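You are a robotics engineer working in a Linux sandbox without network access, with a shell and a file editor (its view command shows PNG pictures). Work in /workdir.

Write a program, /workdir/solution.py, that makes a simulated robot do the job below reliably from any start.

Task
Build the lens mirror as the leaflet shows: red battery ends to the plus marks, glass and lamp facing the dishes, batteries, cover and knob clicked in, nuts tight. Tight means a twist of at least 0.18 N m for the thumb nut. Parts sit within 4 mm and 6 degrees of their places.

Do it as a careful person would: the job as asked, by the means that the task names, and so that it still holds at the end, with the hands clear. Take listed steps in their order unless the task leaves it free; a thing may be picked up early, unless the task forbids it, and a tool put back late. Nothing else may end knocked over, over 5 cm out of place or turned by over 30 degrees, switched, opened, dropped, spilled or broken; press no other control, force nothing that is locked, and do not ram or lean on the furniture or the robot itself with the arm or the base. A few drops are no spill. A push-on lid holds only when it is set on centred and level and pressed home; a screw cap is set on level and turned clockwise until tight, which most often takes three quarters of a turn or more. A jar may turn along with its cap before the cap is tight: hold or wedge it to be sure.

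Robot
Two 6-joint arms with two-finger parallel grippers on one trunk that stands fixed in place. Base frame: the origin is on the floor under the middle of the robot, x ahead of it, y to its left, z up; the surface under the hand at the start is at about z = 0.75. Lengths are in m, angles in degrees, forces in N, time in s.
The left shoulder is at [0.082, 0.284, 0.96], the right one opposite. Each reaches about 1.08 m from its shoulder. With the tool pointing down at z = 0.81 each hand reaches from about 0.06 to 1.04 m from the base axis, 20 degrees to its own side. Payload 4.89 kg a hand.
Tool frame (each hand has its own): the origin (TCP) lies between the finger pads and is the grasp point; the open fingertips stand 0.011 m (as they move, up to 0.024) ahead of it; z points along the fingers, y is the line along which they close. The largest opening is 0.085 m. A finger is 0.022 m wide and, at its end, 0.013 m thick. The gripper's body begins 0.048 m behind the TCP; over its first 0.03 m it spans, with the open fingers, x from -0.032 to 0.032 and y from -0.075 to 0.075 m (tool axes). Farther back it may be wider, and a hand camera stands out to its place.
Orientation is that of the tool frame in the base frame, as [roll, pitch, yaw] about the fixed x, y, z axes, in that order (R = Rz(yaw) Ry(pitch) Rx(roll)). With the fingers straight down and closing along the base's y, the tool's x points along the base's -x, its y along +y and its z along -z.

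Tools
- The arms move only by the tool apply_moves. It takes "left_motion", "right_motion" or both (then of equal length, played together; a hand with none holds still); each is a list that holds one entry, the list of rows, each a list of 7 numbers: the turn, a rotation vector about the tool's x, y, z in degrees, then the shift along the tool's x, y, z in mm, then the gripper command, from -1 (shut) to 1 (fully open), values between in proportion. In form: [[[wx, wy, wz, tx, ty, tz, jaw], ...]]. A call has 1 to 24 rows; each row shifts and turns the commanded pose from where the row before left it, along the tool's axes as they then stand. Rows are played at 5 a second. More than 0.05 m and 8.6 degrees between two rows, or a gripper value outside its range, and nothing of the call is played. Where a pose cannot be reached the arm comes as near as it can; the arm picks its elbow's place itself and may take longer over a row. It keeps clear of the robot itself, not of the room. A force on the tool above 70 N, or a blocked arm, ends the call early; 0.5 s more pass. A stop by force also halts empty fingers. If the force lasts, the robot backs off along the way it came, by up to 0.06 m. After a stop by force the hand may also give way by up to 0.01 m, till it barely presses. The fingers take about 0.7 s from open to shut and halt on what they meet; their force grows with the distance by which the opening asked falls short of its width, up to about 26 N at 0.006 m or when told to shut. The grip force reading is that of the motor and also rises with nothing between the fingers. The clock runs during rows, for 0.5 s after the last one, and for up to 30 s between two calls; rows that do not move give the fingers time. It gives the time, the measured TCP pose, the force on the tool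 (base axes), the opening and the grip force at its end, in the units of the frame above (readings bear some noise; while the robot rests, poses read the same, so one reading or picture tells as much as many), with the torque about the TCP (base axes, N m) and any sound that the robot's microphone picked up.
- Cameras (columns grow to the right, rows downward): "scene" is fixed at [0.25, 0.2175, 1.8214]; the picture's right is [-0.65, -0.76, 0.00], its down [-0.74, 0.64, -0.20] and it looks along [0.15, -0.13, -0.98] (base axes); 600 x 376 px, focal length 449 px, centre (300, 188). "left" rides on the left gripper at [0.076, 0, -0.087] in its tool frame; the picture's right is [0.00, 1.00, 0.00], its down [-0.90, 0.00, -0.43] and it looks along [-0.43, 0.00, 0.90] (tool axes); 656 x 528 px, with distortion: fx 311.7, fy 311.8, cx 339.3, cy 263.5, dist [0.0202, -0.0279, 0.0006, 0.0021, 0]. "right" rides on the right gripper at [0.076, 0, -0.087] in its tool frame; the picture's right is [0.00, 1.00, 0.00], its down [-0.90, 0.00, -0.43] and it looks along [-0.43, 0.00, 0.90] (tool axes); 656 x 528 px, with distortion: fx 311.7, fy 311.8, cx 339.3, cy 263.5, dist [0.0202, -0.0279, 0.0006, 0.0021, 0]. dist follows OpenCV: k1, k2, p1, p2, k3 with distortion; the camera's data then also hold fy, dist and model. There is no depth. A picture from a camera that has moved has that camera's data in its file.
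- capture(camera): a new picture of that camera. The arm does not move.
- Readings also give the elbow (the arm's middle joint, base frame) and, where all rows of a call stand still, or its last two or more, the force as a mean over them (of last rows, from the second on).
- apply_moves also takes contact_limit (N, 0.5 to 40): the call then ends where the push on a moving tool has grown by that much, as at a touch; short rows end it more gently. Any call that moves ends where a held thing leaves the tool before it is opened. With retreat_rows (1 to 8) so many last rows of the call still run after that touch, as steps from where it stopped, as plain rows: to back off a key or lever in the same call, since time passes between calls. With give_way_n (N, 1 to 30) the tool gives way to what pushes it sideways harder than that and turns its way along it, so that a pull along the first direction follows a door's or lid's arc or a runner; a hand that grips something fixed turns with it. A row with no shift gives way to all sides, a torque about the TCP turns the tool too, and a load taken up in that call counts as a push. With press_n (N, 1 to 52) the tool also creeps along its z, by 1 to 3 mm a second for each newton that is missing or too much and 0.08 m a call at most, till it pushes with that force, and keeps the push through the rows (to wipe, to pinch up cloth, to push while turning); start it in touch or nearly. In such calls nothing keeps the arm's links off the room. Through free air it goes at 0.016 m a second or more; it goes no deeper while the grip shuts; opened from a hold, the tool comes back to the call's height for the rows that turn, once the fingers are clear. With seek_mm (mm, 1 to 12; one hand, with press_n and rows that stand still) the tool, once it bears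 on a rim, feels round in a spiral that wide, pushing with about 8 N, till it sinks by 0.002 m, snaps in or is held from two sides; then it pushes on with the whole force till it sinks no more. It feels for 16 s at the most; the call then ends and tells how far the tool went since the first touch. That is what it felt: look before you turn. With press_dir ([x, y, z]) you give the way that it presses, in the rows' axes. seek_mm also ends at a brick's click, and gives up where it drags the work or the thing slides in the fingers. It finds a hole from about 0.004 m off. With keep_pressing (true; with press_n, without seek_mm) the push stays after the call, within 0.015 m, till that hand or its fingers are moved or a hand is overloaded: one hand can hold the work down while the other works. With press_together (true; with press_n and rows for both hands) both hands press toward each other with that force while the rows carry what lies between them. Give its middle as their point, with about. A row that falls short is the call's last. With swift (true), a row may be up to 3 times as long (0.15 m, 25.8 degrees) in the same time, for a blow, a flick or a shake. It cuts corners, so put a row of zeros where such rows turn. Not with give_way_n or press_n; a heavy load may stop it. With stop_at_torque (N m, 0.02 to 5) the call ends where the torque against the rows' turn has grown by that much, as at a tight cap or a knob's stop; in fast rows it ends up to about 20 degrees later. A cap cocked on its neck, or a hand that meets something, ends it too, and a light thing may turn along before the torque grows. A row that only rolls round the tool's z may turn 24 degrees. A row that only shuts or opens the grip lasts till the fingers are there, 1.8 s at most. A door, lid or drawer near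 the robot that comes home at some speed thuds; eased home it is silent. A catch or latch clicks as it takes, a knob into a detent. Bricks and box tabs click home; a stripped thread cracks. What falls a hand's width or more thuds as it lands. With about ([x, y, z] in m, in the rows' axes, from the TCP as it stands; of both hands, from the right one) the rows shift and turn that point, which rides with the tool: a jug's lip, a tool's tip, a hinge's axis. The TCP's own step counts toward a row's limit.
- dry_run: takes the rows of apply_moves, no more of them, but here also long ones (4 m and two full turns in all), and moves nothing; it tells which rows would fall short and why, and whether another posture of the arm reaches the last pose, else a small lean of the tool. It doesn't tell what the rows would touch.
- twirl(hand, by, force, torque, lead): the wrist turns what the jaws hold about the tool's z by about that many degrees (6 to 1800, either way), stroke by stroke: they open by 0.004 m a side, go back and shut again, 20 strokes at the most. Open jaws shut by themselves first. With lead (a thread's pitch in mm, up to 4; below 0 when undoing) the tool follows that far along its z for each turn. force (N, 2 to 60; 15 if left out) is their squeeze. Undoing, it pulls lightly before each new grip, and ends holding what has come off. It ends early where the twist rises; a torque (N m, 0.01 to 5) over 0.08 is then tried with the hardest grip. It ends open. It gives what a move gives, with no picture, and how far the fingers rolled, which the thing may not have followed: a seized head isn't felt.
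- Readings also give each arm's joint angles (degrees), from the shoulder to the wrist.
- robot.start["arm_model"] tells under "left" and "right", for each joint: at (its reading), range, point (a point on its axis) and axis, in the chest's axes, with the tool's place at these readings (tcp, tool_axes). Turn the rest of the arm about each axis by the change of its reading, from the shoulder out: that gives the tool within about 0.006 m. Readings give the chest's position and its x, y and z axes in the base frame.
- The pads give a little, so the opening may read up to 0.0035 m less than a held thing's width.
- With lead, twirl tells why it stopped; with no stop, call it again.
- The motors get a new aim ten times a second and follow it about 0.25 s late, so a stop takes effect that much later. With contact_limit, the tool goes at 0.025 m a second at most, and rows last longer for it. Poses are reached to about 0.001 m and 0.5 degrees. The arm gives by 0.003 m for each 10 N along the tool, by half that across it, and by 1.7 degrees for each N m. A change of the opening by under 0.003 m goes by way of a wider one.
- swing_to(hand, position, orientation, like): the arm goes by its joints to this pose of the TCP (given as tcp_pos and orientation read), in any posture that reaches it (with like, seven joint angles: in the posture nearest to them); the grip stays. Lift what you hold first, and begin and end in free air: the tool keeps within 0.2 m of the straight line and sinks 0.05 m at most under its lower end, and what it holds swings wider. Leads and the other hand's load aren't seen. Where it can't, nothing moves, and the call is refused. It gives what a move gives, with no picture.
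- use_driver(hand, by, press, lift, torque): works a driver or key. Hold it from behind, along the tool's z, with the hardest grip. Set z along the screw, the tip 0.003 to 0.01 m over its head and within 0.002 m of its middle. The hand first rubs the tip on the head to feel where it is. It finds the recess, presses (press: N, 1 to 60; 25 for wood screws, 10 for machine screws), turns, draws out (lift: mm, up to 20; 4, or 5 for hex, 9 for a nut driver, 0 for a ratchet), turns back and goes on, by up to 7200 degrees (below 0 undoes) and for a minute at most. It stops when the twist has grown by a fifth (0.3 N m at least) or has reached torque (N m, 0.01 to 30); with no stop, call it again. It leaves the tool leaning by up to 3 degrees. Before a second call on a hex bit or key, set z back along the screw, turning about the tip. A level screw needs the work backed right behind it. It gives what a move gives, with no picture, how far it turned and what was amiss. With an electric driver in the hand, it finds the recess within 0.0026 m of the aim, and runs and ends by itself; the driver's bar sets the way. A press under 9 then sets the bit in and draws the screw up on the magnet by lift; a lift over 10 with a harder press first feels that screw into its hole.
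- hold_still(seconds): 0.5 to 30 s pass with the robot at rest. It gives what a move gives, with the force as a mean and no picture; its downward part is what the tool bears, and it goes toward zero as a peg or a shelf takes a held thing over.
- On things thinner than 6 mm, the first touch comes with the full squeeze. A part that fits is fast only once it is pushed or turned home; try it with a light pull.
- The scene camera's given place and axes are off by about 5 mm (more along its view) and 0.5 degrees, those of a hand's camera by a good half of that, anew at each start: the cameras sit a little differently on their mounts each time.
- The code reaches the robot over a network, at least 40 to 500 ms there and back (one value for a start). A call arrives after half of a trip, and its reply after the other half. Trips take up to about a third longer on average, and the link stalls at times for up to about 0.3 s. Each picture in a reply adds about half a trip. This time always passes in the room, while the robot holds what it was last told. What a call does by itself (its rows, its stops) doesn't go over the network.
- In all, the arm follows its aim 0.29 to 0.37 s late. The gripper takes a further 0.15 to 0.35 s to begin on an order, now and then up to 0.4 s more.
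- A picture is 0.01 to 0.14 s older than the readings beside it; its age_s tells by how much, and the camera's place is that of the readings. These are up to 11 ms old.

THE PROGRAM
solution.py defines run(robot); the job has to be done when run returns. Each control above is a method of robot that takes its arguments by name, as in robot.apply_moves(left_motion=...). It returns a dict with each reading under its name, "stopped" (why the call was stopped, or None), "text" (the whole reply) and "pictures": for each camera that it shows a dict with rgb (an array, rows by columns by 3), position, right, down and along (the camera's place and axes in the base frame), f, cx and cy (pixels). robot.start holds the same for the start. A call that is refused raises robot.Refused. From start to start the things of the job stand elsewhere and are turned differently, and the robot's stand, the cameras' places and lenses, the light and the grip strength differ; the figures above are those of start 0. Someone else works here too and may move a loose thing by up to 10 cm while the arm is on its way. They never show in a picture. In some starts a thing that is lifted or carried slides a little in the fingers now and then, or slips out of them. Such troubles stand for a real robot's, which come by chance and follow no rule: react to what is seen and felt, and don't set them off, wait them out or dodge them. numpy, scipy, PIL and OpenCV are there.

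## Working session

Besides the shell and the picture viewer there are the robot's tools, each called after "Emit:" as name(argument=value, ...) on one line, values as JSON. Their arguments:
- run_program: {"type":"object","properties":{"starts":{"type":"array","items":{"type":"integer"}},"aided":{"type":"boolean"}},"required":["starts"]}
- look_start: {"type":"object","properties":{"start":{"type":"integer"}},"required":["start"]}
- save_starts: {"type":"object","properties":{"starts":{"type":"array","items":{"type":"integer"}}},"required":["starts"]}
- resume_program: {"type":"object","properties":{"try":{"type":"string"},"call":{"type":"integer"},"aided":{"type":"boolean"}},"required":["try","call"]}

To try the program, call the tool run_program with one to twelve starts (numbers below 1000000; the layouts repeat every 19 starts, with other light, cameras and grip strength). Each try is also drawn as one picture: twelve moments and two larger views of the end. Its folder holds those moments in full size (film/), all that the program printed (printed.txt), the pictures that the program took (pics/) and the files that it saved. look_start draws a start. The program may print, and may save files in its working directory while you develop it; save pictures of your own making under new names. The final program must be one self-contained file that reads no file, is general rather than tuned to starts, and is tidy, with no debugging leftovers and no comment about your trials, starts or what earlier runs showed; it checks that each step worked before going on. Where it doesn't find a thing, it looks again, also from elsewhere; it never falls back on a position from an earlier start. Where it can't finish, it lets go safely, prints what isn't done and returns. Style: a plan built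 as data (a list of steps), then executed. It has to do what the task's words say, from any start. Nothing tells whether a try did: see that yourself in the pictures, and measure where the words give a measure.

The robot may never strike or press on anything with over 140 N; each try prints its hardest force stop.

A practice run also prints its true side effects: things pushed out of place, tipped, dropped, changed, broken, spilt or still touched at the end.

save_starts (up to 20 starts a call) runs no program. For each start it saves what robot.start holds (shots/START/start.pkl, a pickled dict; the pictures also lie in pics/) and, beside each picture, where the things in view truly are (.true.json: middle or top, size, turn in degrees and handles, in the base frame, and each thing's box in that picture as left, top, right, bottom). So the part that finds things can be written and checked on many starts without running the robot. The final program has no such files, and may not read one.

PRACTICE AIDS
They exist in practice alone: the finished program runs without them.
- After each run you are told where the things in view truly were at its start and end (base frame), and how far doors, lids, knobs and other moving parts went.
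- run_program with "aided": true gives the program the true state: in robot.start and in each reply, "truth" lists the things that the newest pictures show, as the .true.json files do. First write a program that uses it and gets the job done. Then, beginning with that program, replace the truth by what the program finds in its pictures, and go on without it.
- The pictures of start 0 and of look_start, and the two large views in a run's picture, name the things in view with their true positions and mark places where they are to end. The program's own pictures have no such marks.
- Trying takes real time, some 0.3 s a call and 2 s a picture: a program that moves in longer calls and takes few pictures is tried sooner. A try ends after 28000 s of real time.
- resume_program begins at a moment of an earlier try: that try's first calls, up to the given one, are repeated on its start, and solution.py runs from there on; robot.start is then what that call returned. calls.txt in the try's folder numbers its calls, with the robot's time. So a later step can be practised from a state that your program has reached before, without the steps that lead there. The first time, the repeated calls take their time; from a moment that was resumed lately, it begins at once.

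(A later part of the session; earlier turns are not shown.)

Emit:
run_program(starts=[67,68,69,70,71,72,73,74,75,76,77,78])

```text
start 67: the program ran to its end; ended at 1787 s after 782 calls; force stops 0; side effects: none; picture: runs/022_start67/film.png
truly, at the start (base frame, m): grooved post middle [0.618, 0.234, 0.853], turned -90.0 degrees; lens dish middle [0.676, -0.143, 0.761], turned 130.0 degrees; grooved post middle [0.618, 0.164, 0.853], turned -90.0 degrees; lens dish middle [0.396, -0.259, 0.762], turned 37.0 degrees; round mirror middle [0.618, -0.233, 0.819], turned -90.0 degrees; lamp bar middle [0.488, -0.237, 0.763], turned 103.0 degrees; battery middle [0.391, 0.244, 0.757], turned -178.0 degrees; battery middle [0.569, 0.21, 0.763], turned 71.0 degrees; battery middle [0.709, 0.047, 0.757], turned 34.0 degrees; thumb nut middle [0.372, 0.072, 0.757], turned 180.0 degrees; thumb nut middle [0.38, 0.16, 0.757], turned -107.0 degrees; battery cover middle [0.394, -0.087, 0.763], turned -76.0 degrees; dimmer knob middle [0.382, -0.395, 0.757], turned -164.0 degrees; long peg middle [0.643, -0.485, 0.795], turned -90.0 degrees; mirror foot middle [0.523, -0.021, 0.775], turned -90.0 degrees; short peg middle [0.568, -0.5, 0.78], turned -90.0 degrees
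truly, at the end (base frame, m): grooved post middle [0.519, -0.093, 0.857], turned 89.0 degrees; lens dish middle [0.482, 0.027, 0.786], turned 174.0 degrees; grooved post middle [0.519, 0.051, 0.858], turned -92.0 degrees; lens dish middle [0.481, -0.068, 0.786], turned 96.0 degrees; round mirror middle [0.519, -0.021, 0.859], turned -90.0 degrees; lamp bar middle [0.517, -0.02, 0.933], turned -89.0 degrees; thumb nut middle [0.519, 0.054, 0.947], turned 167.0 degrees; thumb nut middle [0.519, -0.097, 0.947], turned -151.0 degrees; battery cover middle [0.559, -0.021, 0.79], turned -90.0 degrees; dimmer knob middle [0.482, -0.021, 0.792], turned -119.0 degrees; bottle brush middle [0.528, -0.545, 0.812], turned -90.0 degrees; washed cap middle [0.461, -0.545, 0.767], turned -90.0 degrees; washed cap middle [0.461, -0.605, 0.767], turned -90.0 degrees; washed cap middle [0.461, -0.485, 0.767], turned -90.0 degrees; lens box middle [0.458, 0.485, 0.759], turned -86.0 degrees; short peg middle [0.568, -0.59, 0.78], turned -90.0 degrees
truly, parts that move: brown mailer right inner wall turns from 90 (shut) to 0 (open) degrees: -0 at the start, -0 to -0 on the way, -0 at the end; brown mailer right wall top turns from 90 (shut) to 0 (open) degrees: -0 at the start, -0 to -0 on the way, -0 at the end
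done: middle battery
done: left battery
done: right battery
done: battery cover
done: dimmer knob
done: blue dish
done: green dish
done: right post
done: left post
done: mirror
done: lamp bar
done: right nut
done: left nut
the lens mirror is built

start 68: the program ran to its end; ended at 1611 s after 725 calls; force stops 0; side effects: none; picture: runs/022_start68/film.png
truly, at the start (base frame, m): grooved post middle [0.518, 0.234, 0.853], turned -90.0 degrees; lens dish middle [0.396, -0.263, 0.764], turned -16.0 degrees; grooved post middle [0.518, 0.164, 0.853], turned -90.0 degrees; lens dish middle [0.558, -0.072, 0.764], turned 49.0 degrees; round mirror middle [0.518, -0.233, 0.819], turned -90.0 degrees; lamp bar middle [0.459, -0.26, 0.763], turned 83.0 degrees; battery middle [0.253, 0.008, 0.757], turned 53.0 degrees; battery middle [0.328, 0.326, 0.757], turned -112.0 degrees; battery middle [0.269, 0.155, 0.757], turned 175.0 degrees; thumb nut middle [0.535, 0.32, 0.757], turned -138.0 degrees; thumb nut middle [0.314, 0.244, 0.763], turned 94.0 degrees; battery cover middle [0.656, 0.167, 0.758], turned 47.0 degrees; dimmer knob middle [0.566, -0.212, 0.762], turned 8.0 degrees; mirror leaflet middle [0.717, -0.156, 0.883], turned -93.0 degrees; mirror foot middle [0.423, -0.021, 0.775], turned -90.0 degrees; mirror board middle [0.433, -0.021, 0.766], turned -90.0 degrees
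truly, at the end (base frame, m): grooved post middle [0.42, -0.093, 0.857], turned 88.0 degrees; lens dish middle [0.382, 0.028, 0.786], turned 24.0 degrees; grooved post middle [0.42, 0.051, 0.857], turned -92.0 degrees; lens dish middle [0.382, -0.069, 0.786], turned 30.0 degrees; round mirror middle [0.42, -0.021, 0.859], turned -90.0 degrees; lamp bar middle [0.417, -0.021, 0.933], turned -90.0 degrees; thumb nut middle [0.42, -0.097, 0.947], turned 146.0 degrees; thumb nut middle [0.42, 0.055, 0.947], turned 47.0 degrees; battery cover middle [0.459, -0.021, 0.79], turned 90.0 degrees; dimmer knob middle [0.382, -0.021, 0.792], turned 35.0 degrees; bottle brush middle [0.428, -0.545, 0.812], turned -90.0 degrees; short peg middle [0.468, -0.59, 0.78], turned -90.0 degrees; short peg middle [0.468, -0.5, 0.78], turned -90.0 degrees; long peg middle [0.543, -0.545, 0.795], turned -90.0 degrees; washed cap middle [0.361, -0.545, 0.767], turned -90.0 degrees; long peg middle [0.543, -0.605, 0.795], turned -90.0 degrees
truly, parts that move: brown mailer right inner wall turns from 90 (shut) to 0 (open) degrees: -0 at the start, -0 to -0 on the way, -0 at the end
done: middle battery
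done: left battery
done: right battery
done: battery cover
done: dimmer knob
done: blue dish
done: green dish
done: right post
done: left post
done: mirror
done: lamp bar
done: right nut
done: left nut
the lens mirror is built

start 69: the program ran to its end; ended at 1832 s after 812 calls; force stops 0; side effects: none; picture: runs/022_start69/film.png
truly, at the start (base frame, m): grooved post middle [0.668, 0.134, 0.853], turned -90.0 degrees; lens dish middle [0.733, -0.238, 0.758], turned 13.0 degrees; grooved post middle [0.668, 0.064, 0.853], turned -90.0 degrees; lens dish middle [0.471, -0.157, 0.764], turned -179.0 degrees; round mirror middle [0.668, -0.333, 0.819], turned -90.0 degrees; lamp bar middle [0.538, -0.392, 0.763], turned 171.0 degrees; battery middle [0.582, 0.21, 0.76], turned 170.0 degrees; battery middle [0.538, 0.208, 0.76], turned -27.0 degrees; battery middle [0.644, 0.199, 0.757], turned -98.0 degrees; thumb nut middle [0.448, -0.013, 0.76], turned 165.0 degrees; thumb nut middle [0.419, 0.183, 0.757], turned -23.0 degrees; battery cover middle [0.755, 0.016, 0.76], turned -9.0 degrees; dimmer knob middle [0.414, -0.152, 0.757], turned 122.0 degrees; mirror foot middle [0.573, -0.121, 0.775], turned -90.0 degrees; mirror board middle [0.583, -0.121, 0.766], turned -90.0 degrees; lens box middle [0.508, 0.385, 0.759], turned -86.0 degrees
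truly, at the end (base frame, m): grooved post middle [0.568, -0.193, 0.857], turned 88.0 degrees; lens dish middle [0.531, -0.073, 0.786], turned 58.0 degrees; grooved post middle [0.569, -0.049, 0.857], turned -92.0 degrees; lens dish middle [0.531, -0.168, 0.786], turned 153.0 degrees; round mirror middle [0.569, -0.121, 0.859], turned -90.0 degrees; lamp bar middle [0.565, -0.121, 0.933], turned -90.0 degrees; thumb nut middle [0.569, -0.045, 0.947], turned 155.0 degrees; thumb nut middle [0.568, -0.197, 0.947], turned -81.0 degrees; battery cover middle [0.608, -0.121, 0.79], turned -90.0 degrees; dimmer knob middle [0.531, -0.121, 0.792], turned 136.0 degrees; bottle brush middle [0.578, -0.645, 0.812], turned -90.0 degrees; washed cap middle [0.511, -0.585, 0.767], turned -90.0 degrees; washed cap middle [0.511, -0.645, 0.767], turned -90.0 degrees; brown mailer right front ear middle [0.467, 0.578, 0.751], turned to -0.0 degrees (shut 90.0, open 0.0); washed cap middle [0.511, -0.705, 0.767], turned -90.0 degrees; brown mailer right outer wall middle [0.546, 0.567, 0.751], turned to -0.0 degrees (shut 90.0, open 0.0)
truly, parts that move: brown mailer right front ear turns from 90 (shut) to 0 (open) degrees: -0 at the start, -0 to -0 on the way, -0 at the end; brown mailer right outer wall turns from 90 (shut) to 0 (open) degrees: -0 at the start, -0 to -0 on the way, -0 at the end; brown mailer front wall turns from 90 (shut) to 0 (open) degrees: 0 at the start, 0 to 0 on the way, 0 at the end; brown mailer right inner wall turns from 90 (shut) to 0 (open) degrees: -0 at the start, -0 to -0 on the way, -0 at the end
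done: middle battery
done: left battery
  right battery: the fingers met something on their way to the battery
  right battery: the battery is no longer where it was
done: right battery
done: battery cover
done: dimmer knob
done: blue dish
done: green dish
done: right post
done: left post
done: mirror
done: lamp bar
done: right nut
done: left nut
the lens mirror is built

start 70: the program ran to its end; ended at 1643 s after 758 calls; force stops 0; side effects: none; picture: runs/022_start70/film.png
truly, at the start (base frame, m): grooved post middle [0.568, 0.284, 0.853], turned -90.0 degrees; lens dish middle [0.508, -0.235, 0.764], turned 41.0 degrees; grooved post middle [0.568, 0.214, 0.853], turned -90.0 degrees; lens dish middle [0.671, -0.059, 0.758], turned -148.0 degrees; round mirror middle [0.568, -0.183, 0.819], turned -90.0 degrees; lamp bar middle [0.324, -0.197, 0.757], turned -88.0 degrees; battery middle [0.458, 0.295, 0.763], turned 77.0 degrees; battery middle [0.601, 0.181, 0.763], turned -3.0 degrees; battery middle [0.429, -0.087, 0.763], turned 82.0 degrees; thumb nut middle [0.335, 0.027, 0.757], turned 23.0 degrees; thumb nut middle [0.317, 0.179, 0.757], turned -114.0 degrees; battery cover middle [0.638, 0.332, 0.762], turned -68.0 degrees; dimmer knob middle [0.522, -0.121, 0.763], turned 134.0 degrees; long peg middle [0.593, -0.435, 0.795], turned -90.0 degrees; long peg middle [0.593, -0.495, 0.795], turned -90.0 degrees; short peg middle [0.518, -0.45, 0.78], turned -90.0 degrees
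truly, at the end (base frame, m): grooved post middle [0.469, -0.042, 0.857], turned 89.0 degrees; lens dish middle [0.432, 0.078, 0.786], turned 112.0 degrees; grooved post middle [0.47, 0.101, 0.857], turned -92.0 degrees; lens dish middle [0.432, -0.018, 0.786], turned -150.0 degrees; round mirror middle [0.469, 0.03, 0.859], turned -90.0 degrees; lamp bar middle [0.466, 0.03, 0.933], turned -90.0 degrees; thumb nut middle [0.469, -0.047, 0.947], turned -23.0 degrees; thumb nut middle [0.47, 0.105, 0.947], turned -147.0 degrees; battery cover middle [0.508, 0.029, 0.79], turned -90.0 degrees; dimmer knob middle [0.431, 0.029, 0.792], turned 165.0 degrees; bottle brush middle [0.478, -0.495, 0.812], turned -90.0 degrees; washed cap middle [0.411, -0.555, 0.767], turned -90.0 degrees; washed cap middle [0.411, -0.495, 0.767], turned -90.0 degrees; short peg middle [0.518, -0.54, 0.78], turned -90.0 degrees; washed cap middle [0.411, -0.435, 0.767], turned -90.0 degrees; long peg middle [0.593, -0.555, 0.795], turned -90.0 degrees
truly, parts that move: brown mailer right inner wall turns from 90 (shut) to 0 (open) degrees: -0 at the start, -0 to -0 on the way, -0 at the end; brown mailer right outer wall turns from 90 (shut) to 0 (open) degrees: -0 at the start, -0 to -0 on the way, -0 at the end
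done: middle battery
done: left battery
done: right battery
done: battery cover
done: dimmer knob
done: blue dish
done: green dish
done: right post
done: left post
done: mirror
done: lamp bar
done: right nut
done: left nut
the lens mirror is built

start 71: the program ran to its end; ended at 2012 s after 905 calls; force stops 0; side effects: none; picture: runs/022_start71/film.png
truly, at the start (base frame, m): grooved post middle [0.618, 0.134, 0.853], turned -90.0 degrees; lens dish middle [0.404, -0.461, 0.758], turned 152.0 degrees; grooved post middle [0.618, 0.064, 0.853], turned -90.0 degrees; lens dish middle [0.526, -0.323, 0.764], turned 57.0 degrees; round mirror middle [0.618, -0.333, 0.819], turned -90.0 degrees; lamp bar middle [0.711, -0.299, 0.757], turned -88.0 degrees; battery middle [0.401, 0.067, 0.762], turned 98.0 degrees; battery middle [0.495, 0.117, 0.763], turned 154.0 degrees; battery middle [0.649, 0.099, 0.763], turned 3.0 degrees; thumb nut middle [0.677, -0.106, 0.757], turned -95.0 degrees; thumb nut middle [0.526, 0.224, 0.757], turned -77.0 degrees; battery cover middle [0.743, 0.114, 0.758], turned 89.0 degrees; dimmer knob middle [0.668, -0.326, 0.761], turned -132.0 degrees; wipes box middle [0.563, 0.38, 0.758], turned -95.0 degrees; bottle brush middle [0.528, -0.645, 0.812], turned -90.0 degrees; lens box middle [0.458, 0.385, 0.759], turned -86.0 degrees
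truly, at the end (base frame, m): grooved post middle [0.519, -0.193, 0.857], turned 88.0 degrees; lens dish middle [0.482, -0.073, 0.786], turned -120.0 degrees; grooved post middle [0.52, -0.049, 0.857], turned -92.0 degrees; lens dish middle [0.481, -0.169, 0.786], turned 71.0 degrees; round mirror middle [0.52, -0.122, 0.859], turned -90.0 degrees; lamp bar middle [0.516, -0.122, 0.933], turned 90.0 degrees; thumb nut middle [0.52, -0.045, 0.947], turned -142.0 degrees; thumb nut middle [0.519, -0.197, 0.947], turned -139.0 degrees; battery cover middle [0.559, -0.121, 0.79], turned 90.0 degrees; dimmer knob middle [0.482, -0.121, 0.792], turned -90.0 degrees; bottle brush middle [0.528, -0.645, 0.812], turned -90.0 degrees; washed cap middle [0.461, -0.585, 0.767], turned -90.0 degrees; washed cap middle [0.461, -0.645, 0.767], turned -90.0 degrees; short peg middle [0.568, -0.6, 0.78], turned -90.0 degrees; washed cap middle [0.461, -0.705, 0.767], turned -90.0 degrees; short peg middle [0.568, -0.69, 0.78], turned -90.0 degrees
truly, parts that move: brown mailer right front ear turns from 90 (shut) to 0 (open) degrees: -0 at the start, -0 to -0 on the way, -0 at the end; brown mailer right outer wall turns from 90 (shut) to 0 (open) degrees: -0 at the start, -0 to -0 on the way, -0 at the end; brown mailer right wall top turns from 90 (shut) to 0 (open) degrees: -0 at the start, -0 to -0 on the way, -0 at the end; brown mailer right back ear turns from 90 (shut) to 0 (open) degrees: 0 at the start, 0 to 0 on the way, 0 at the end; brown mailer right inner wall turns from 90 (shut) to 0 (open) degrees: -0 at the start, -0 to -0 on the way, -0 at the end
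done: middle battery
  left battery: the left hand was stopped on its way (stopped in row 15 (left hand): the held thing left the tool; the commanded pose is now the measured one)
done: left battery
  right battery: the left hand was stopped on its way (stopped in row 24 (left hand): the held thing left the tool; the commanded pose is now the measured one)
done: right battery
done: battery cover
done: dimmer knob
  blue dish: the blue dish sits awkwardly in the fingers
done: blue dish
done: green dish
done: right post
done: left post
done: mirror
  lamp bar: the right hand was stopped on its way (stopped in row 9 (right hand): the held thing left the tool; the commanded pose is now the measured one)
done: lamp bar
done: right nut
  left nut: the left hand was stopped on its way (stopped in row 1 (left hand): the held thing left the tool; the commanded pose is now the measured one)
done: left nut
the lens mirror is built

start 72: the program ran to its end; ended at 1859 s after 768 calls; force stops 0; side effects: none; picture: runs/022_start72/film.png
truly, at the start (base frame, m): grooved post middle [0.518, 0.284, 0.853], turned -90.0 degrees; lens dish middle [0.303, -0.323, 0.758], turned 110.0 degrees; grooved post middle [0.518, 0.214, 0.853], turned -90.0 degrees; lens dish middle [0.263, 0.091, 0.758], turned -30.0 degrees; round mirror middle [0.518, -0.183, 0.819], turned -90.0 degrees; lamp bar middle [0.622, -0.007, 0.757], turned -82.0 degrees; battery middle [0.429, 0.297, 0.763], turned -56.0 degrees; battery middle [0.502, 0.164, 0.763], turned 152.0 degrees; battery middle [0.268, -0.023, 0.757], turned 50.0 degrees; thumb nut middle [0.287, 0.261, 0.757], turned -96.0 degrees; thumb nut middle [0.612, 0.294, 0.757], turned 115.0 degrees; battery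 cover middle [0.464, 0.419, 0.758], turned -32.0 degrees; dimmer knob middle [0.301, -0.26, 0.762], turned 31.0 degrees; wipes box middle [0.463, 0.53, 0.758], turned -95.0 degrees; mirror foot middle [0.423, 0.029, 0.775], turned -90.0 degrees; mirror board middle [0.433, 0.029, 0.766], turned -90.0 degrees
truly, at the end (base frame, m): grooved post middle [0.419, -0.043, 0.857], turned 88.0 degrees; lens dish middle [0.382, 0.078, 0.786], turned 156.0 degrees; grooved post middle [0.42, 0.101, 0.857], turned -92.0 degrees; lens dish middle [0.382, -0.019, 0.786], turned -48.0 degrees; round mirror middle [0.419, 0.029, 0.859], turned -90.0 degrees; lamp bar middle [0.416, 0.029, 0.933], turned -90.0 degrees; thumb nut middle [0.42, 0.105, 0.947], turned -148.0 degrees; thumb nut middle [0.419, -0.047, 0.947], turned 37.0 degrees; battery cover middle [0.458, 0.029, 0.79], turned -90.0 degrees; dimmer knob middle [0.381, 0.029, 0.792], turned 41.0 degrees; bottle brush middle [0.428, -0.495, 0.812], turned -90.0 degrees; short peg middle [0.468, -0.54, 0.78], turned -90.0 degrees; long peg middle [0.543, -0.555, 0.795], turned -90.0 degrees; washed cap middle [0.361, -0.555, 0.767], turned -90.0 degrees; long peg middle [0.543, -0.495, 0.795], turned -90.0 degrees; washed cap middle [0.361, -0.495, 0.767], turned -90.0 degrees
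truly, parts that move: brown mailer right inner wall turns from 90 (shut) to 0 (open) degrees: -0 at the start, -0 to -0 on the way, -0 at the end
done: middle battery
done: left battery
done: right battery
done: battery cover
done: dimmer knob
done: blue dish
done: green dish
done: right post
done: left post
done: mirror
done: lamp bar
done: right nut
done: left nut
the lens mirror is built

start 73: the program ran to its end; ended at 1697 s after 744 calls; force stops 0; side effects: none; picture: runs/022_start73/film.png
truly, at the start (base frame, m): grooved post middle [0.618, 0.284, 0.853], turned -90.0 degrees; lens dish middle [0.361, -0.221, 0.758], turned 22.0 degrees; grooved post middle [0.618, 0.214, 0.853], turned -90.0 degrees; lens dish middle [0.686, -0.167, 0.758], turned 143.0 degrees; round mirror middle [0.618, -0.183, 0.819], turned -90.0 degrees; lamp bar middle [0.541, -0.343, 0.757], turned -14.0 degrees; battery middle [0.395, 0.314, 0.761], turned 67.0 degrees; battery middle [0.467, 0.354, 0.76], turned -173.0 degrees; battery middle [0.653, 0.308, 0.763], turned -12.0 degrees; thumb nut middle [0.407, 0.02, 0.763], turned 46.0 degrees; thumb nut middle [0.725, 0.108, 0.757], turned -169.0 degrees; battery cover middle [0.562, 0.232, 0.764], turned -95.0 degrees; dimmer knob middle [0.577, -0.193, 0.763], turned -4.0 degrees; long peg middle [0.643, -0.435, 0.795], turned -90.0 degrees; short peg middle [0.568, -0.45, 0.78], turned -90.0 degrees; long peg middle [0.643, -0.495, 0.795], turned -90.0 degrees
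truly, at the end (base frame, m): grooved post middle [0.518, -0.042, 0.857], turned 89.0 degrees; lens dish middle [0.481, 0.078, 0.786], turned 52.0 degrees; grooved post middle [0.519, 0.102, 0.857], turned -92.0 degrees; lens dish middle [0.481, -0.018, 0.786], turned 173.0 degrees; round mirror middle [0.519, 0.03, 0.859], turned -90.0 degrees; lamp bar middle [0.516, 0.029, 0.933], turned -90.0 degrees; thumb nut middle [0.518, -0.046, 0.947], turned 15.0 degrees; thumb nut middle [0.519, 0.106, 0.947], turned 142.0 degrees; battery cover middle [0.558, 0.03, 0.79], turned -91.0 degrees; dimmer knob middle [0.481, 0.03, 0.792], turned -8.0 degrees; bottle brush middle [0.528, -0.495, 0.812], turned -90.0 degrees; washed cap middle [0.461, -0.555, 0.767], turned -90.0 degrees; washed cap middle [0.461, -0.495, 0.767], turned -90.0 degrees; lens box middle [0.458, 0.535, 0.759], turned -86.0 degrees; washed cap middle [0.461, -0.435, 0.767], turned -90.0 degrees; short peg middle [0.568, -0.54, 0.78], turned -90.0 degrees
truly, parts that move: brown mailer right inner wall turns from 90 (shut) to 0 (open) degrees: -0 at the start, -0 to -0 on the way, -0 at the end
done: middle battery
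done: left battery
done: right battery
done: battery cover
done: dimmer knob
done: blue dish
done: green dish
done: right post
done: left post
done: mirror
done: lamp bar
done: right nut
done: left nut
the lens mirror is built

start 74: the program ran to its end; ended at 1672 s after 735 calls; force stops 0; side effects: none; picture: runs/022_start74/film.png
truly, at the start (base frame, m): grooved post middle [0.618, 0.134, 0.853], turned -90.0 degrees; lens dish middle [0.386, -0.336, 0.758], turned 47.0 degrees; grooved post middle [0.618, 0.064, 0.853], turned -90.0 degrees; lens dish middle [0.423, -0.441, 0.762], turned -66.0 degrees; round mirror middle [0.618, -0.333, 0.819], turned -90.0 degrees; lamp bar middle [0.666, -0.054, 0.762], turned -104.0 degrees; battery middle [0.456, 0.03, 0.763], turned 149.0 degrees; battery middle [0.6, 0.231, 0.757], turned 69.0 degrees; battery middle [0.553, 0.015, 0.763], turned 162.0 degrees; thumb nut middle [0.362, -0.138, 0.757], turned 103.0 degrees; thumb nut middle [0.547, 0.1, 0.763], turned 62.0 degrees; battery cover middle [0.513, 0.245, 0.758], turned 118.0 degrees; dimmer knob middle [0.687, -0.286, 0.757], turned 11.0 degrees; bottle brush middle [0.528, -0.645, 0.812], turned -90.0 degrees; long peg middle [0.643, -0.585, 0.795], turned -90.0 degrees; short peg middle [0.568, -0.6, 0.78], turned -90.0 degrees
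truly, at the end (base frame, m): grooved post middle [0.518, -0.193, 0.858], turned 89.0 degrees; lens dish middle [0.482, -0.073, 0.786], turned 92.0 degrees; grooved post middle [0.519, -0.049, 0.858], turned -92.0 degrees; lens dish middle [0.481, -0.168, 0.786], turned -17.0 degrees; round mirror middle [0.518, -0.122, 0.859], turned -90.0 degrees; lamp bar middle [0.515, -0.122, 0.933], turned -90.0 degrees; thumb nut middle [0.518, -0.197, 0.947], turned 59.0 degrees; thumb nut middle [0.518, -0.046, 0.948], turned 14.0 degrees; battery cover middle [0.558, -0.121, 0.79], turned 90.0 degrees; dimmer knob middle [0.481, -0.121, 0.792], turned 24.0 degrees; bottle brush middle [0.528, -0.645, 0.812], turned -90.0 degrees; washed cap middle [0.461, -0.585, 0.767], turned -90.0 degrees; washed cap middle [0.461, -0.645, 0.767], turned -90.0 degrees; short peg middle [0.568, -0.6, 0.78], turned -90.0 degrees; washed cap middle [0.461, -0.705, 0.767], turned -90.0 degrees; short peg middle [0.568, -0.69, 0.78], turned -90.0 degrees
truly, parts that move: brown mailer right front ear turns from 90 (shut) to 0 (open) degrees: -0 at the start, -0 to -0 on the way, -0 at the end; brown mailer right outer wall turns from 90 (shut) to 0 (open) degrees: -0 at the start, -0 to -0 on the way, -0 at the end; brown mailer right wall top turns from 90 (shut) to 0 (open) degrees: -0 at the start, -0 to -0 on the way, -0 at the end; brown mailer right inner wall turns from 90 (shut) to 0 (open) degrees: -0 at the start, -0 to -0 on the way, -0 at the end
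done: middle battery
done: left battery
done: right battery
done: battery cover
done: dimmer knob
done: blue dish
done: green dish
done: right post
done: left post
done: mirror
done: lamp bar
done: right nut
done: left nut
the lens mirror is built

start 75: the program ran to its end; ended at 2047 s after 965 calls; force stops 0; side effects: none; picture: runs/022_start75/film.png
truly, at the start (base frame, m): grooved post middle [0.568, 0.134, 0.853], turned -90.0 degrees; lens dish middle [0.358, -0.089, 0.764], turned -63.0 degrees; grooved post middle [0.568, 0.064, 0.853], turned -90.0 degrees; lens dish middle [0.343, 0.046, 0.762], turned 114.0 degrees; round mirror middle [0.568, -0.333, 0.819], turned -90.0 degrees; lamp bar middle [0.59, -0.143, 0.763], turned 78.0 degrees; battery middle [0.471, 0.164, 0.763], turned -133.0 degrees; battery middle [0.532, -0.007, 0.763], turned -84.0 degrees; battery middle [0.543, 0.241, 0.757], turned 99.0 degrees; thumb nut middle [0.693, -0.061, 0.757], turned 117.0 degrees; thumb nut middle [0.346, 0.192, 0.758], turned 169.0 degrees; battery cover middle [0.642, 0.104, 0.762], turned -137.0 degrees; dimmer knob middle [0.627, -0.347, 0.757], turned 118.0 degrees; wipes box middle [0.513, 0.38, 0.758], turned -95.0 degrees; long peg middle [0.593, -0.585, 0.795], turned -90.0 degrees; lens box middle [0.408, 0.385, 0.759], turned -86.0 degrees
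truly, at the end (base frame, m): grooved post middle [0.467, -0.192, 0.857], turned 88.0 degrees; lens dish middle [0.43, -0.072, 0.786], turned -61.0 degrees; grooved post middle [0.469, -0.048, 0.857], turned -93.0 degrees; lens dish middle [0.43, -0.168, 0.786], turned 66.0 degrees; round mirror middle [0.468, -0.121, 0.859], turned 89.0 degrees; lamp bar middle [0.464, -0.12, 0.933], turned -91.0 degrees; thumb nut middle [0.469, -0.044, 0.947], turned 67.0 degrees; thumb nut middle [0.467, -0.196, 0.947], turned 108.0 degrees; battery cover middle [0.507, -0.121, 0.79], turned -91.0 degrees; dimmer knob middle [0.43, -0.12, 0.792], turned 140.0 degrees; bottle brush middle [0.478, -0.645, 0.812], turned -90.0 degrees; washed cap middle [0.411, -0.585, 0.767], turned -90.0 degrees; short peg middle [0.518, -0.6, 0.78], turned -90.0 degrees; washed cap middle [0.411, -0.645, 0.767], turned -90.0 degrees; brown mailer right outer wall middle [0.446, 0.568, 0.751], turned to -0.0 degrees (shut 90.0, open 0.0); brown mailer right wall top middle [0.446, 0.535, 0.751], turned to -0.0 degrees (shut 90.0, open 0.0)
truly, parts that move: brown mailer right outer wall turns from 90 (shut) to 0 (open) degrees: -0 at the start, -0 to -0 on the way, -0 at the end; brown mailer right wall top turns from 90 (shut) to 0 (open) degrees: -0 at the start, -0 to -0 on the way, -0 at the end; brown mailer right front ear turns from 90 (shut) to 0 (open) degrees: -0 at the start, -0 to -0 on the way, -0 at the end; brown mailer right inner wall turns from 90 (shut) to 0 (open) degrees: -0 at the start, -0 to -0 on the way, -0 at the end
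done: middle battery
done: left battery
  right battery: the battery is no longer where it was
done: right battery
done: battery cover
done: dimmer knob
done: blue dish
done: green dish
done: right post
done: left post
  mirror: the mirror is no longer where it was
done: mirror
  lamp bar: the lamp bar does not go in
done: lamp bar
done: right nut
done: left nut
the lens mirror is built

start 76: the program ran to its end; ended at 1683 s after 768 calls; force stops 0; side effects: none; picture: runs/022_start76/film.png
truly, at the start (base frame, m): grooved post middle [0.518, 0.284, 0.853], turned -90.0 degrees; lens dish middle [0.368, -0.33, 0.758], turned -101.0 degrees; grooved post middle [0.518, 0.214, 0.853], turned -90.0 degrees; lens dish middle [0.296, 0.026, 0.762], turned 116.0 degrees; round mirror middle [0.518, -0.183, 0.819], turned -90.0 degrees; lamp bar middle [0.481, -0.277, 0.763], turned 91.0 degrees; battery middle [0.447, 0.398, 0.757], turned -158.0 degrees; battery middle [0.31, 0.116, 0.763], turned 71.0 degrees; battery middle [0.517, 0.003, 0.763], turned -171.0 degrees; thumb nut middle [0.616, 0.028, 0.757], turned 40.0 degrees; thumb nut middle [0.478, 0.221, 0.763], turned -144.0 degrees; battery cover middle [0.358, 0.415, 0.758], turned -132.0 degrees; dimmer knob middle [0.44, -0.201, 0.763], turned -171.0 degrees; mirror foot middle [0.423, 0.029, 0.775], turned -90.0 degrees; mirror leaflet middle [0.807, -0.009, 0.883], turned -95.0 degrees; mirror board middle [0.433, 0.029, 0.766], turned -90.0 degrees
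truly, at the end (base frame, m): grooved post middle [0.418, -0.043, 0.857], turned 89.0 degrees; lens dish middle [0.382, 0.077, 0.786], turned -47.0 degrees; grooved post middle [0.419, 0.101, 0.857], turned -92.0 degrees; lens dish middle [0.381, -0.019, 0.786], turned 57.0 degrees; round mirror middle [0.419, 0.029, 0.859], turned -90.0 degrees; lamp bar middle [0.417, 0.029, 0.933], turned -90.0 degrees; thumb nut middle [0.418, -0.047, 0.947], turned 13.0 degrees; thumb nut middle [0.419, 0.105, 0.947], turned 173.0 degrees; battery cover middle [0.458, 0.029, 0.79], turned -90.0 degrees; dimmer knob middle [0.381, 0.029, 0.792], turned -122.0 degrees; bottle brush middle [0.428, -0.495, 0.812], turned -90.0 degrees; short peg middle [0.468, -0.54, 0.78], turned -90.0 degrees; long peg middle [0.543, -0.555, 0.795], turned -90.0 degrees; washed cap middle [0.361, -0.555, 0.767], turned -90.0 degrees; long peg middle [0.543, -0.495, 0.795], turned -90.0 degrees; washed cap middle [0.361, -0.495, 0.767], turned -90.0 degrees
truly, parts that move: brown mailer right inner wall turns from 90 (shut) to 0 (open) degrees: -0 at the start, -0 to -0 on the way, -0 at the end
done: middle battery
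done: left battery
done: right battery
done: battery cover
done: dimmer knob
done: blue dish
done: green dish
done: right post
done: left post
done: mirror
done: lamp bar
done: right nut
  left nut: the nut is no longer where it was
done: left nut
the lens mirror is built

start 77: the program ran to its end; ended at 2145 s after 880 calls; force stops 0; side effects: none; picture: runs/022_start77/film.png
truly, at the start (base frame, m): grooved post middle [0.468, 0.284, 0.853], turned -90.0 degrees; lens dish middle [0.252, -0.015, 0.764], turned 136.0 degrees; grooved post middle [0.468, 0.214, 0.853], turned -90.0 degrees; lens dish middle [0.567, -0.113, 0.758], turned 164.0 degrees; round mirror middle [0.468, -0.183, 0.819], turned -90.0 degrees; lamp bar middle [0.405, -0.303, 0.76], turned 6.0 degrees; battery middle [0.372, 0.396, 0.757], turned -94.0 degrees; battery middle [0.281, 0.285, 0.763], turned 98.0 degrees; battery middle [0.594, 0.135, 0.757], turned 167.0 degrees; thumb nut middle [0.216, 0.092, 0.757], turned 126.0 degrees; thumb nut middle [0.262, 0.412, 0.757], turned 157.0 degrees; battery cover middle [0.451, 0.373, 0.762], turned 63.0 degrees; dimmer knob middle [0.505, -0.216, 0.763], turned 157.0 degrees; mirror leaflet middle [0.742, 0.077, 0.883], turned -81.0 degrees; mirror foot middle [0.373, 0.029, 0.775], turned -90.0 degrees; mirror board middle [0.383, 0.029, 0.766], turned -90.0 degrees
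truly, at the end (base frame, m): grooved post middle [0.369, -0.043, 0.857], turned 89.0 degrees; lens dish middle [0.332, 0.078, 0.786], turned 92.0 degrees; grooved post middle [0.37, 0.101, 0.857], turned -92.0 degrees; lens dish middle [0.331, -0.019, 0.786], turned -171.0 degrees; round mirror middle [0.37, 0.029, 0.859], turned -90.0 degrees; lamp bar middle [0.367, 0.029, 0.933], turned -90.0 degrees; thumb nut middle [0.369, -0.047, 0.947], turned 97.0 degrees; thumb nut middle [0.37, 0.105, 0.947], turned 76.0 degrees; battery cover middle [0.409, 0.029, 0.79], turned 89.0 degrees; dimmer knob middle [0.332, 0.03, 0.792], turned -159.0 degrees; bottle brush middle [0.378, -0.495, 0.812], turned -90.0 degrees; long peg middle [0.493, -0.555, 0.795], turned -90.0 degrees; short peg middle [0.418, -0.54, 0.78], turned -90.0 degrees; long peg middle [0.493, -0.495, 0.795], turned -90.0 degrees; long peg middle [0.493, -0.435, 0.795], turned -90.0 degrees; short peg middle [0.418, -0.45, 0.78], turned -90.0 degrees
truly, parts that move: brown mailer right inner wall turns from 90 (shut) to 0 (open) degrees: -0 at the start, -0 to -0 on the way, -0 at the end
done: middle battery
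done: left battery
  right battery: the battery is no longer where it was
done: right battery
done: battery cover
done: dimmer knob
done: blue dish
done: green dish
done: right post
done: left post
done: mirror
done: lamp bar
done: right nut
done: left nut
the lens mirror is built

start 78: the program ran to its end; ended at 1893 s after 748 calls; force stops 0; side effects: none; picture: runs/022_start78/film.png
truly, at the start (base frame, m): grooved post middle [0.518, 0.284, 0.853], turned -90.0 degrees; lens dish middle [0.31, 0.057, 0.764], turned -140.0 degrees; grooved post middle [0.518, 0.214, 0.853], turned -90.0 degrees; lens dish middle [0.411, -0.147, 0.764], turned -43.0 degrees; round mirror middle [0.518, -0.183, 0.819], turned -90.0 degrees; lamp bar middle [0.616, -0.023, 0.76], turned 51.0 degrees; battery middle [0.399, 0.282, 0.763], turned -156.0 degrees; battery middle [0.533, 0.133, 0.763], turned -65.0 degrees; battery middle [0.307, 0.319, 0.763], turned -180.0 degrees; thumb nut middle [0.489, 0.323, 0.763], turned 94.0 degrees; thumb nut middle [0.322, -0.074, 0.763], turned -74.0 degrees; battery cover middle [0.581, 0.27, 0.762], turned -103.0 degrees; dimmer knob middle [0.321, -0.17, 0.763], turned -23.0 degrees; wipes box middle [0.463, 0.53, 0.758], turned -95.0 degrees; mirror foot middle [0.423, 0.029, 0.775], turned -90.0 degrees; mirror board middle [0.433, 0.029, 0.766], turned -90.0 degrees
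truly, at the end (base frame, m): grooved post middle [0.419, -0.043, 0.857], turned 88.0 degrees; lens dish middle [0.381, 0.077, 0.786], turned -154.0 degrees; grooved post middle [0.419, 0.101, 0.857], turned -92.0 degrees; lens dish middle [0.381, -0.018, 0.786], turned -29.0 degrees; round mirror middle [0.419, 0.029, 0.859], turned -90.0 degrees; lamp bar middle [0.416, 0.03, 0.933], turned -90.0 degrees; thumb nut middle [0.419, 0.105, 0.947], turned 29.0 degrees; thumb nut middle [0.419, -0.047, 0.947], turned -106.0 degrees; battery cover middle [0.458, 0.029, 0.79], turned 90.0 degrees; dimmer knob middle [0.381, 0.029, 0.792], turned -9.0 degrees; bottle brush middle [0.428, -0.495, 0.812], turned -90.0 degrees; short peg middle [0.468, -0.54, 0.78], turned -90.0 degrees; long peg middle [0.543, -0.555, 0.795], turned -90.0 degrees; washed cap middle [0.361, -0.555, 0.767], turned -90.0 degrees; long peg middle [0.543, -0.495, 0.795], turned -90.0 degrees; washed cap middle [0.361, -0.495, 0.767], turned -90.0 degrees
truly, parts that move: brown mailer right inner wall turns from 90 (shut) to 0 (open) degrees: -0 at the start, -0 to -0 on the way, -0 at the end
done: middle battery
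done: left battery
done: right battery
done: battery cover
done: dimmer knob
done: blue dish
done: green dish
done: right post
done: left post
done: mirror
done: lamp bar
done: right nut
done: left nut
the lens mirror is built
```

```bash
cd /workdir; ls; ls runs | tail -30; ls runs/022_start71 runs/022_start75; cat runs/022_start71/printed.txt; echo ------; cat runs/022_start75/printed.txt; wc -l src/*.py
```

```text
backup
dev
pics
runs
shots
solution.py
src
start0
tmp
020_start49
020_start50
020_start51
020_start52
020_start53
020_start54
021_start55
021_start56
021_start57
021_start58
021_start59
021_start60
021_start61
021_start62
021_start63
021_start64
021_start65
021_start66
022_start67
022_start68
022_start69
022_start70
022_start71
022_start72
022_start73
022_start74
022_start75
022_start76
022_start77
022_start78
runs/022_start71:
calls.txt
film
film.png
pics
printed.txt
solution.py

runs/022_start75:
calls.txt
film
film.png
pics
printed.txt
solution.py
done: middle battery
  left battery: the left hand was stopped on its way (stopped in row 15 (left hand): the held thing left the tool; the commanded pose is now the measured one)
done: left battery
  right battery: the left hand was stopped on its way (stopped in row 24 (left hand): the held thing left the tool; the commanded pose is now the measured one)
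done: right battery
done: battery cover
done: dimmer knob
  blue dish: the blue dish sits awkwardly in the fingers
done: blue dish
done: green dish
done: right post
done: left post
done: mirror
  lamp bar: the right hand was stopped on its way (stopped in row 9 (right hand): the held thing left the tool; the commanded pose is now the measured one)
done: lamp bar
done: right nut
  left nut: the left hand was stopped on its way (stopped in row 1 (left hand): the held thing left the tool; the commanded pose is now the measured one)
done: left nut
the lens mirror is built
------
done: middle battery
done: left battery
  right battery: the battery is no longer where it was
done: right battery
done: battery cover
done: dimmer knob
done: blue dish
done: green dish
done: right post
done: left post
  mirror: the mirror is no longer where it was
done: mirror
  lamp bar: the lamp bar does not go in
done: lamp bar
done: right nut
done: left nut
the lens mirror is built
   190 src/a_geometry.py
   158 src/b1_parts.py
    47 src/b2_hand.py
   236 src/c_vision.py
   267 src/d_search.py
   213 src/e_arm.py
   311 src/f_bench.py
   767 src/g_build.py
  2189 total
```

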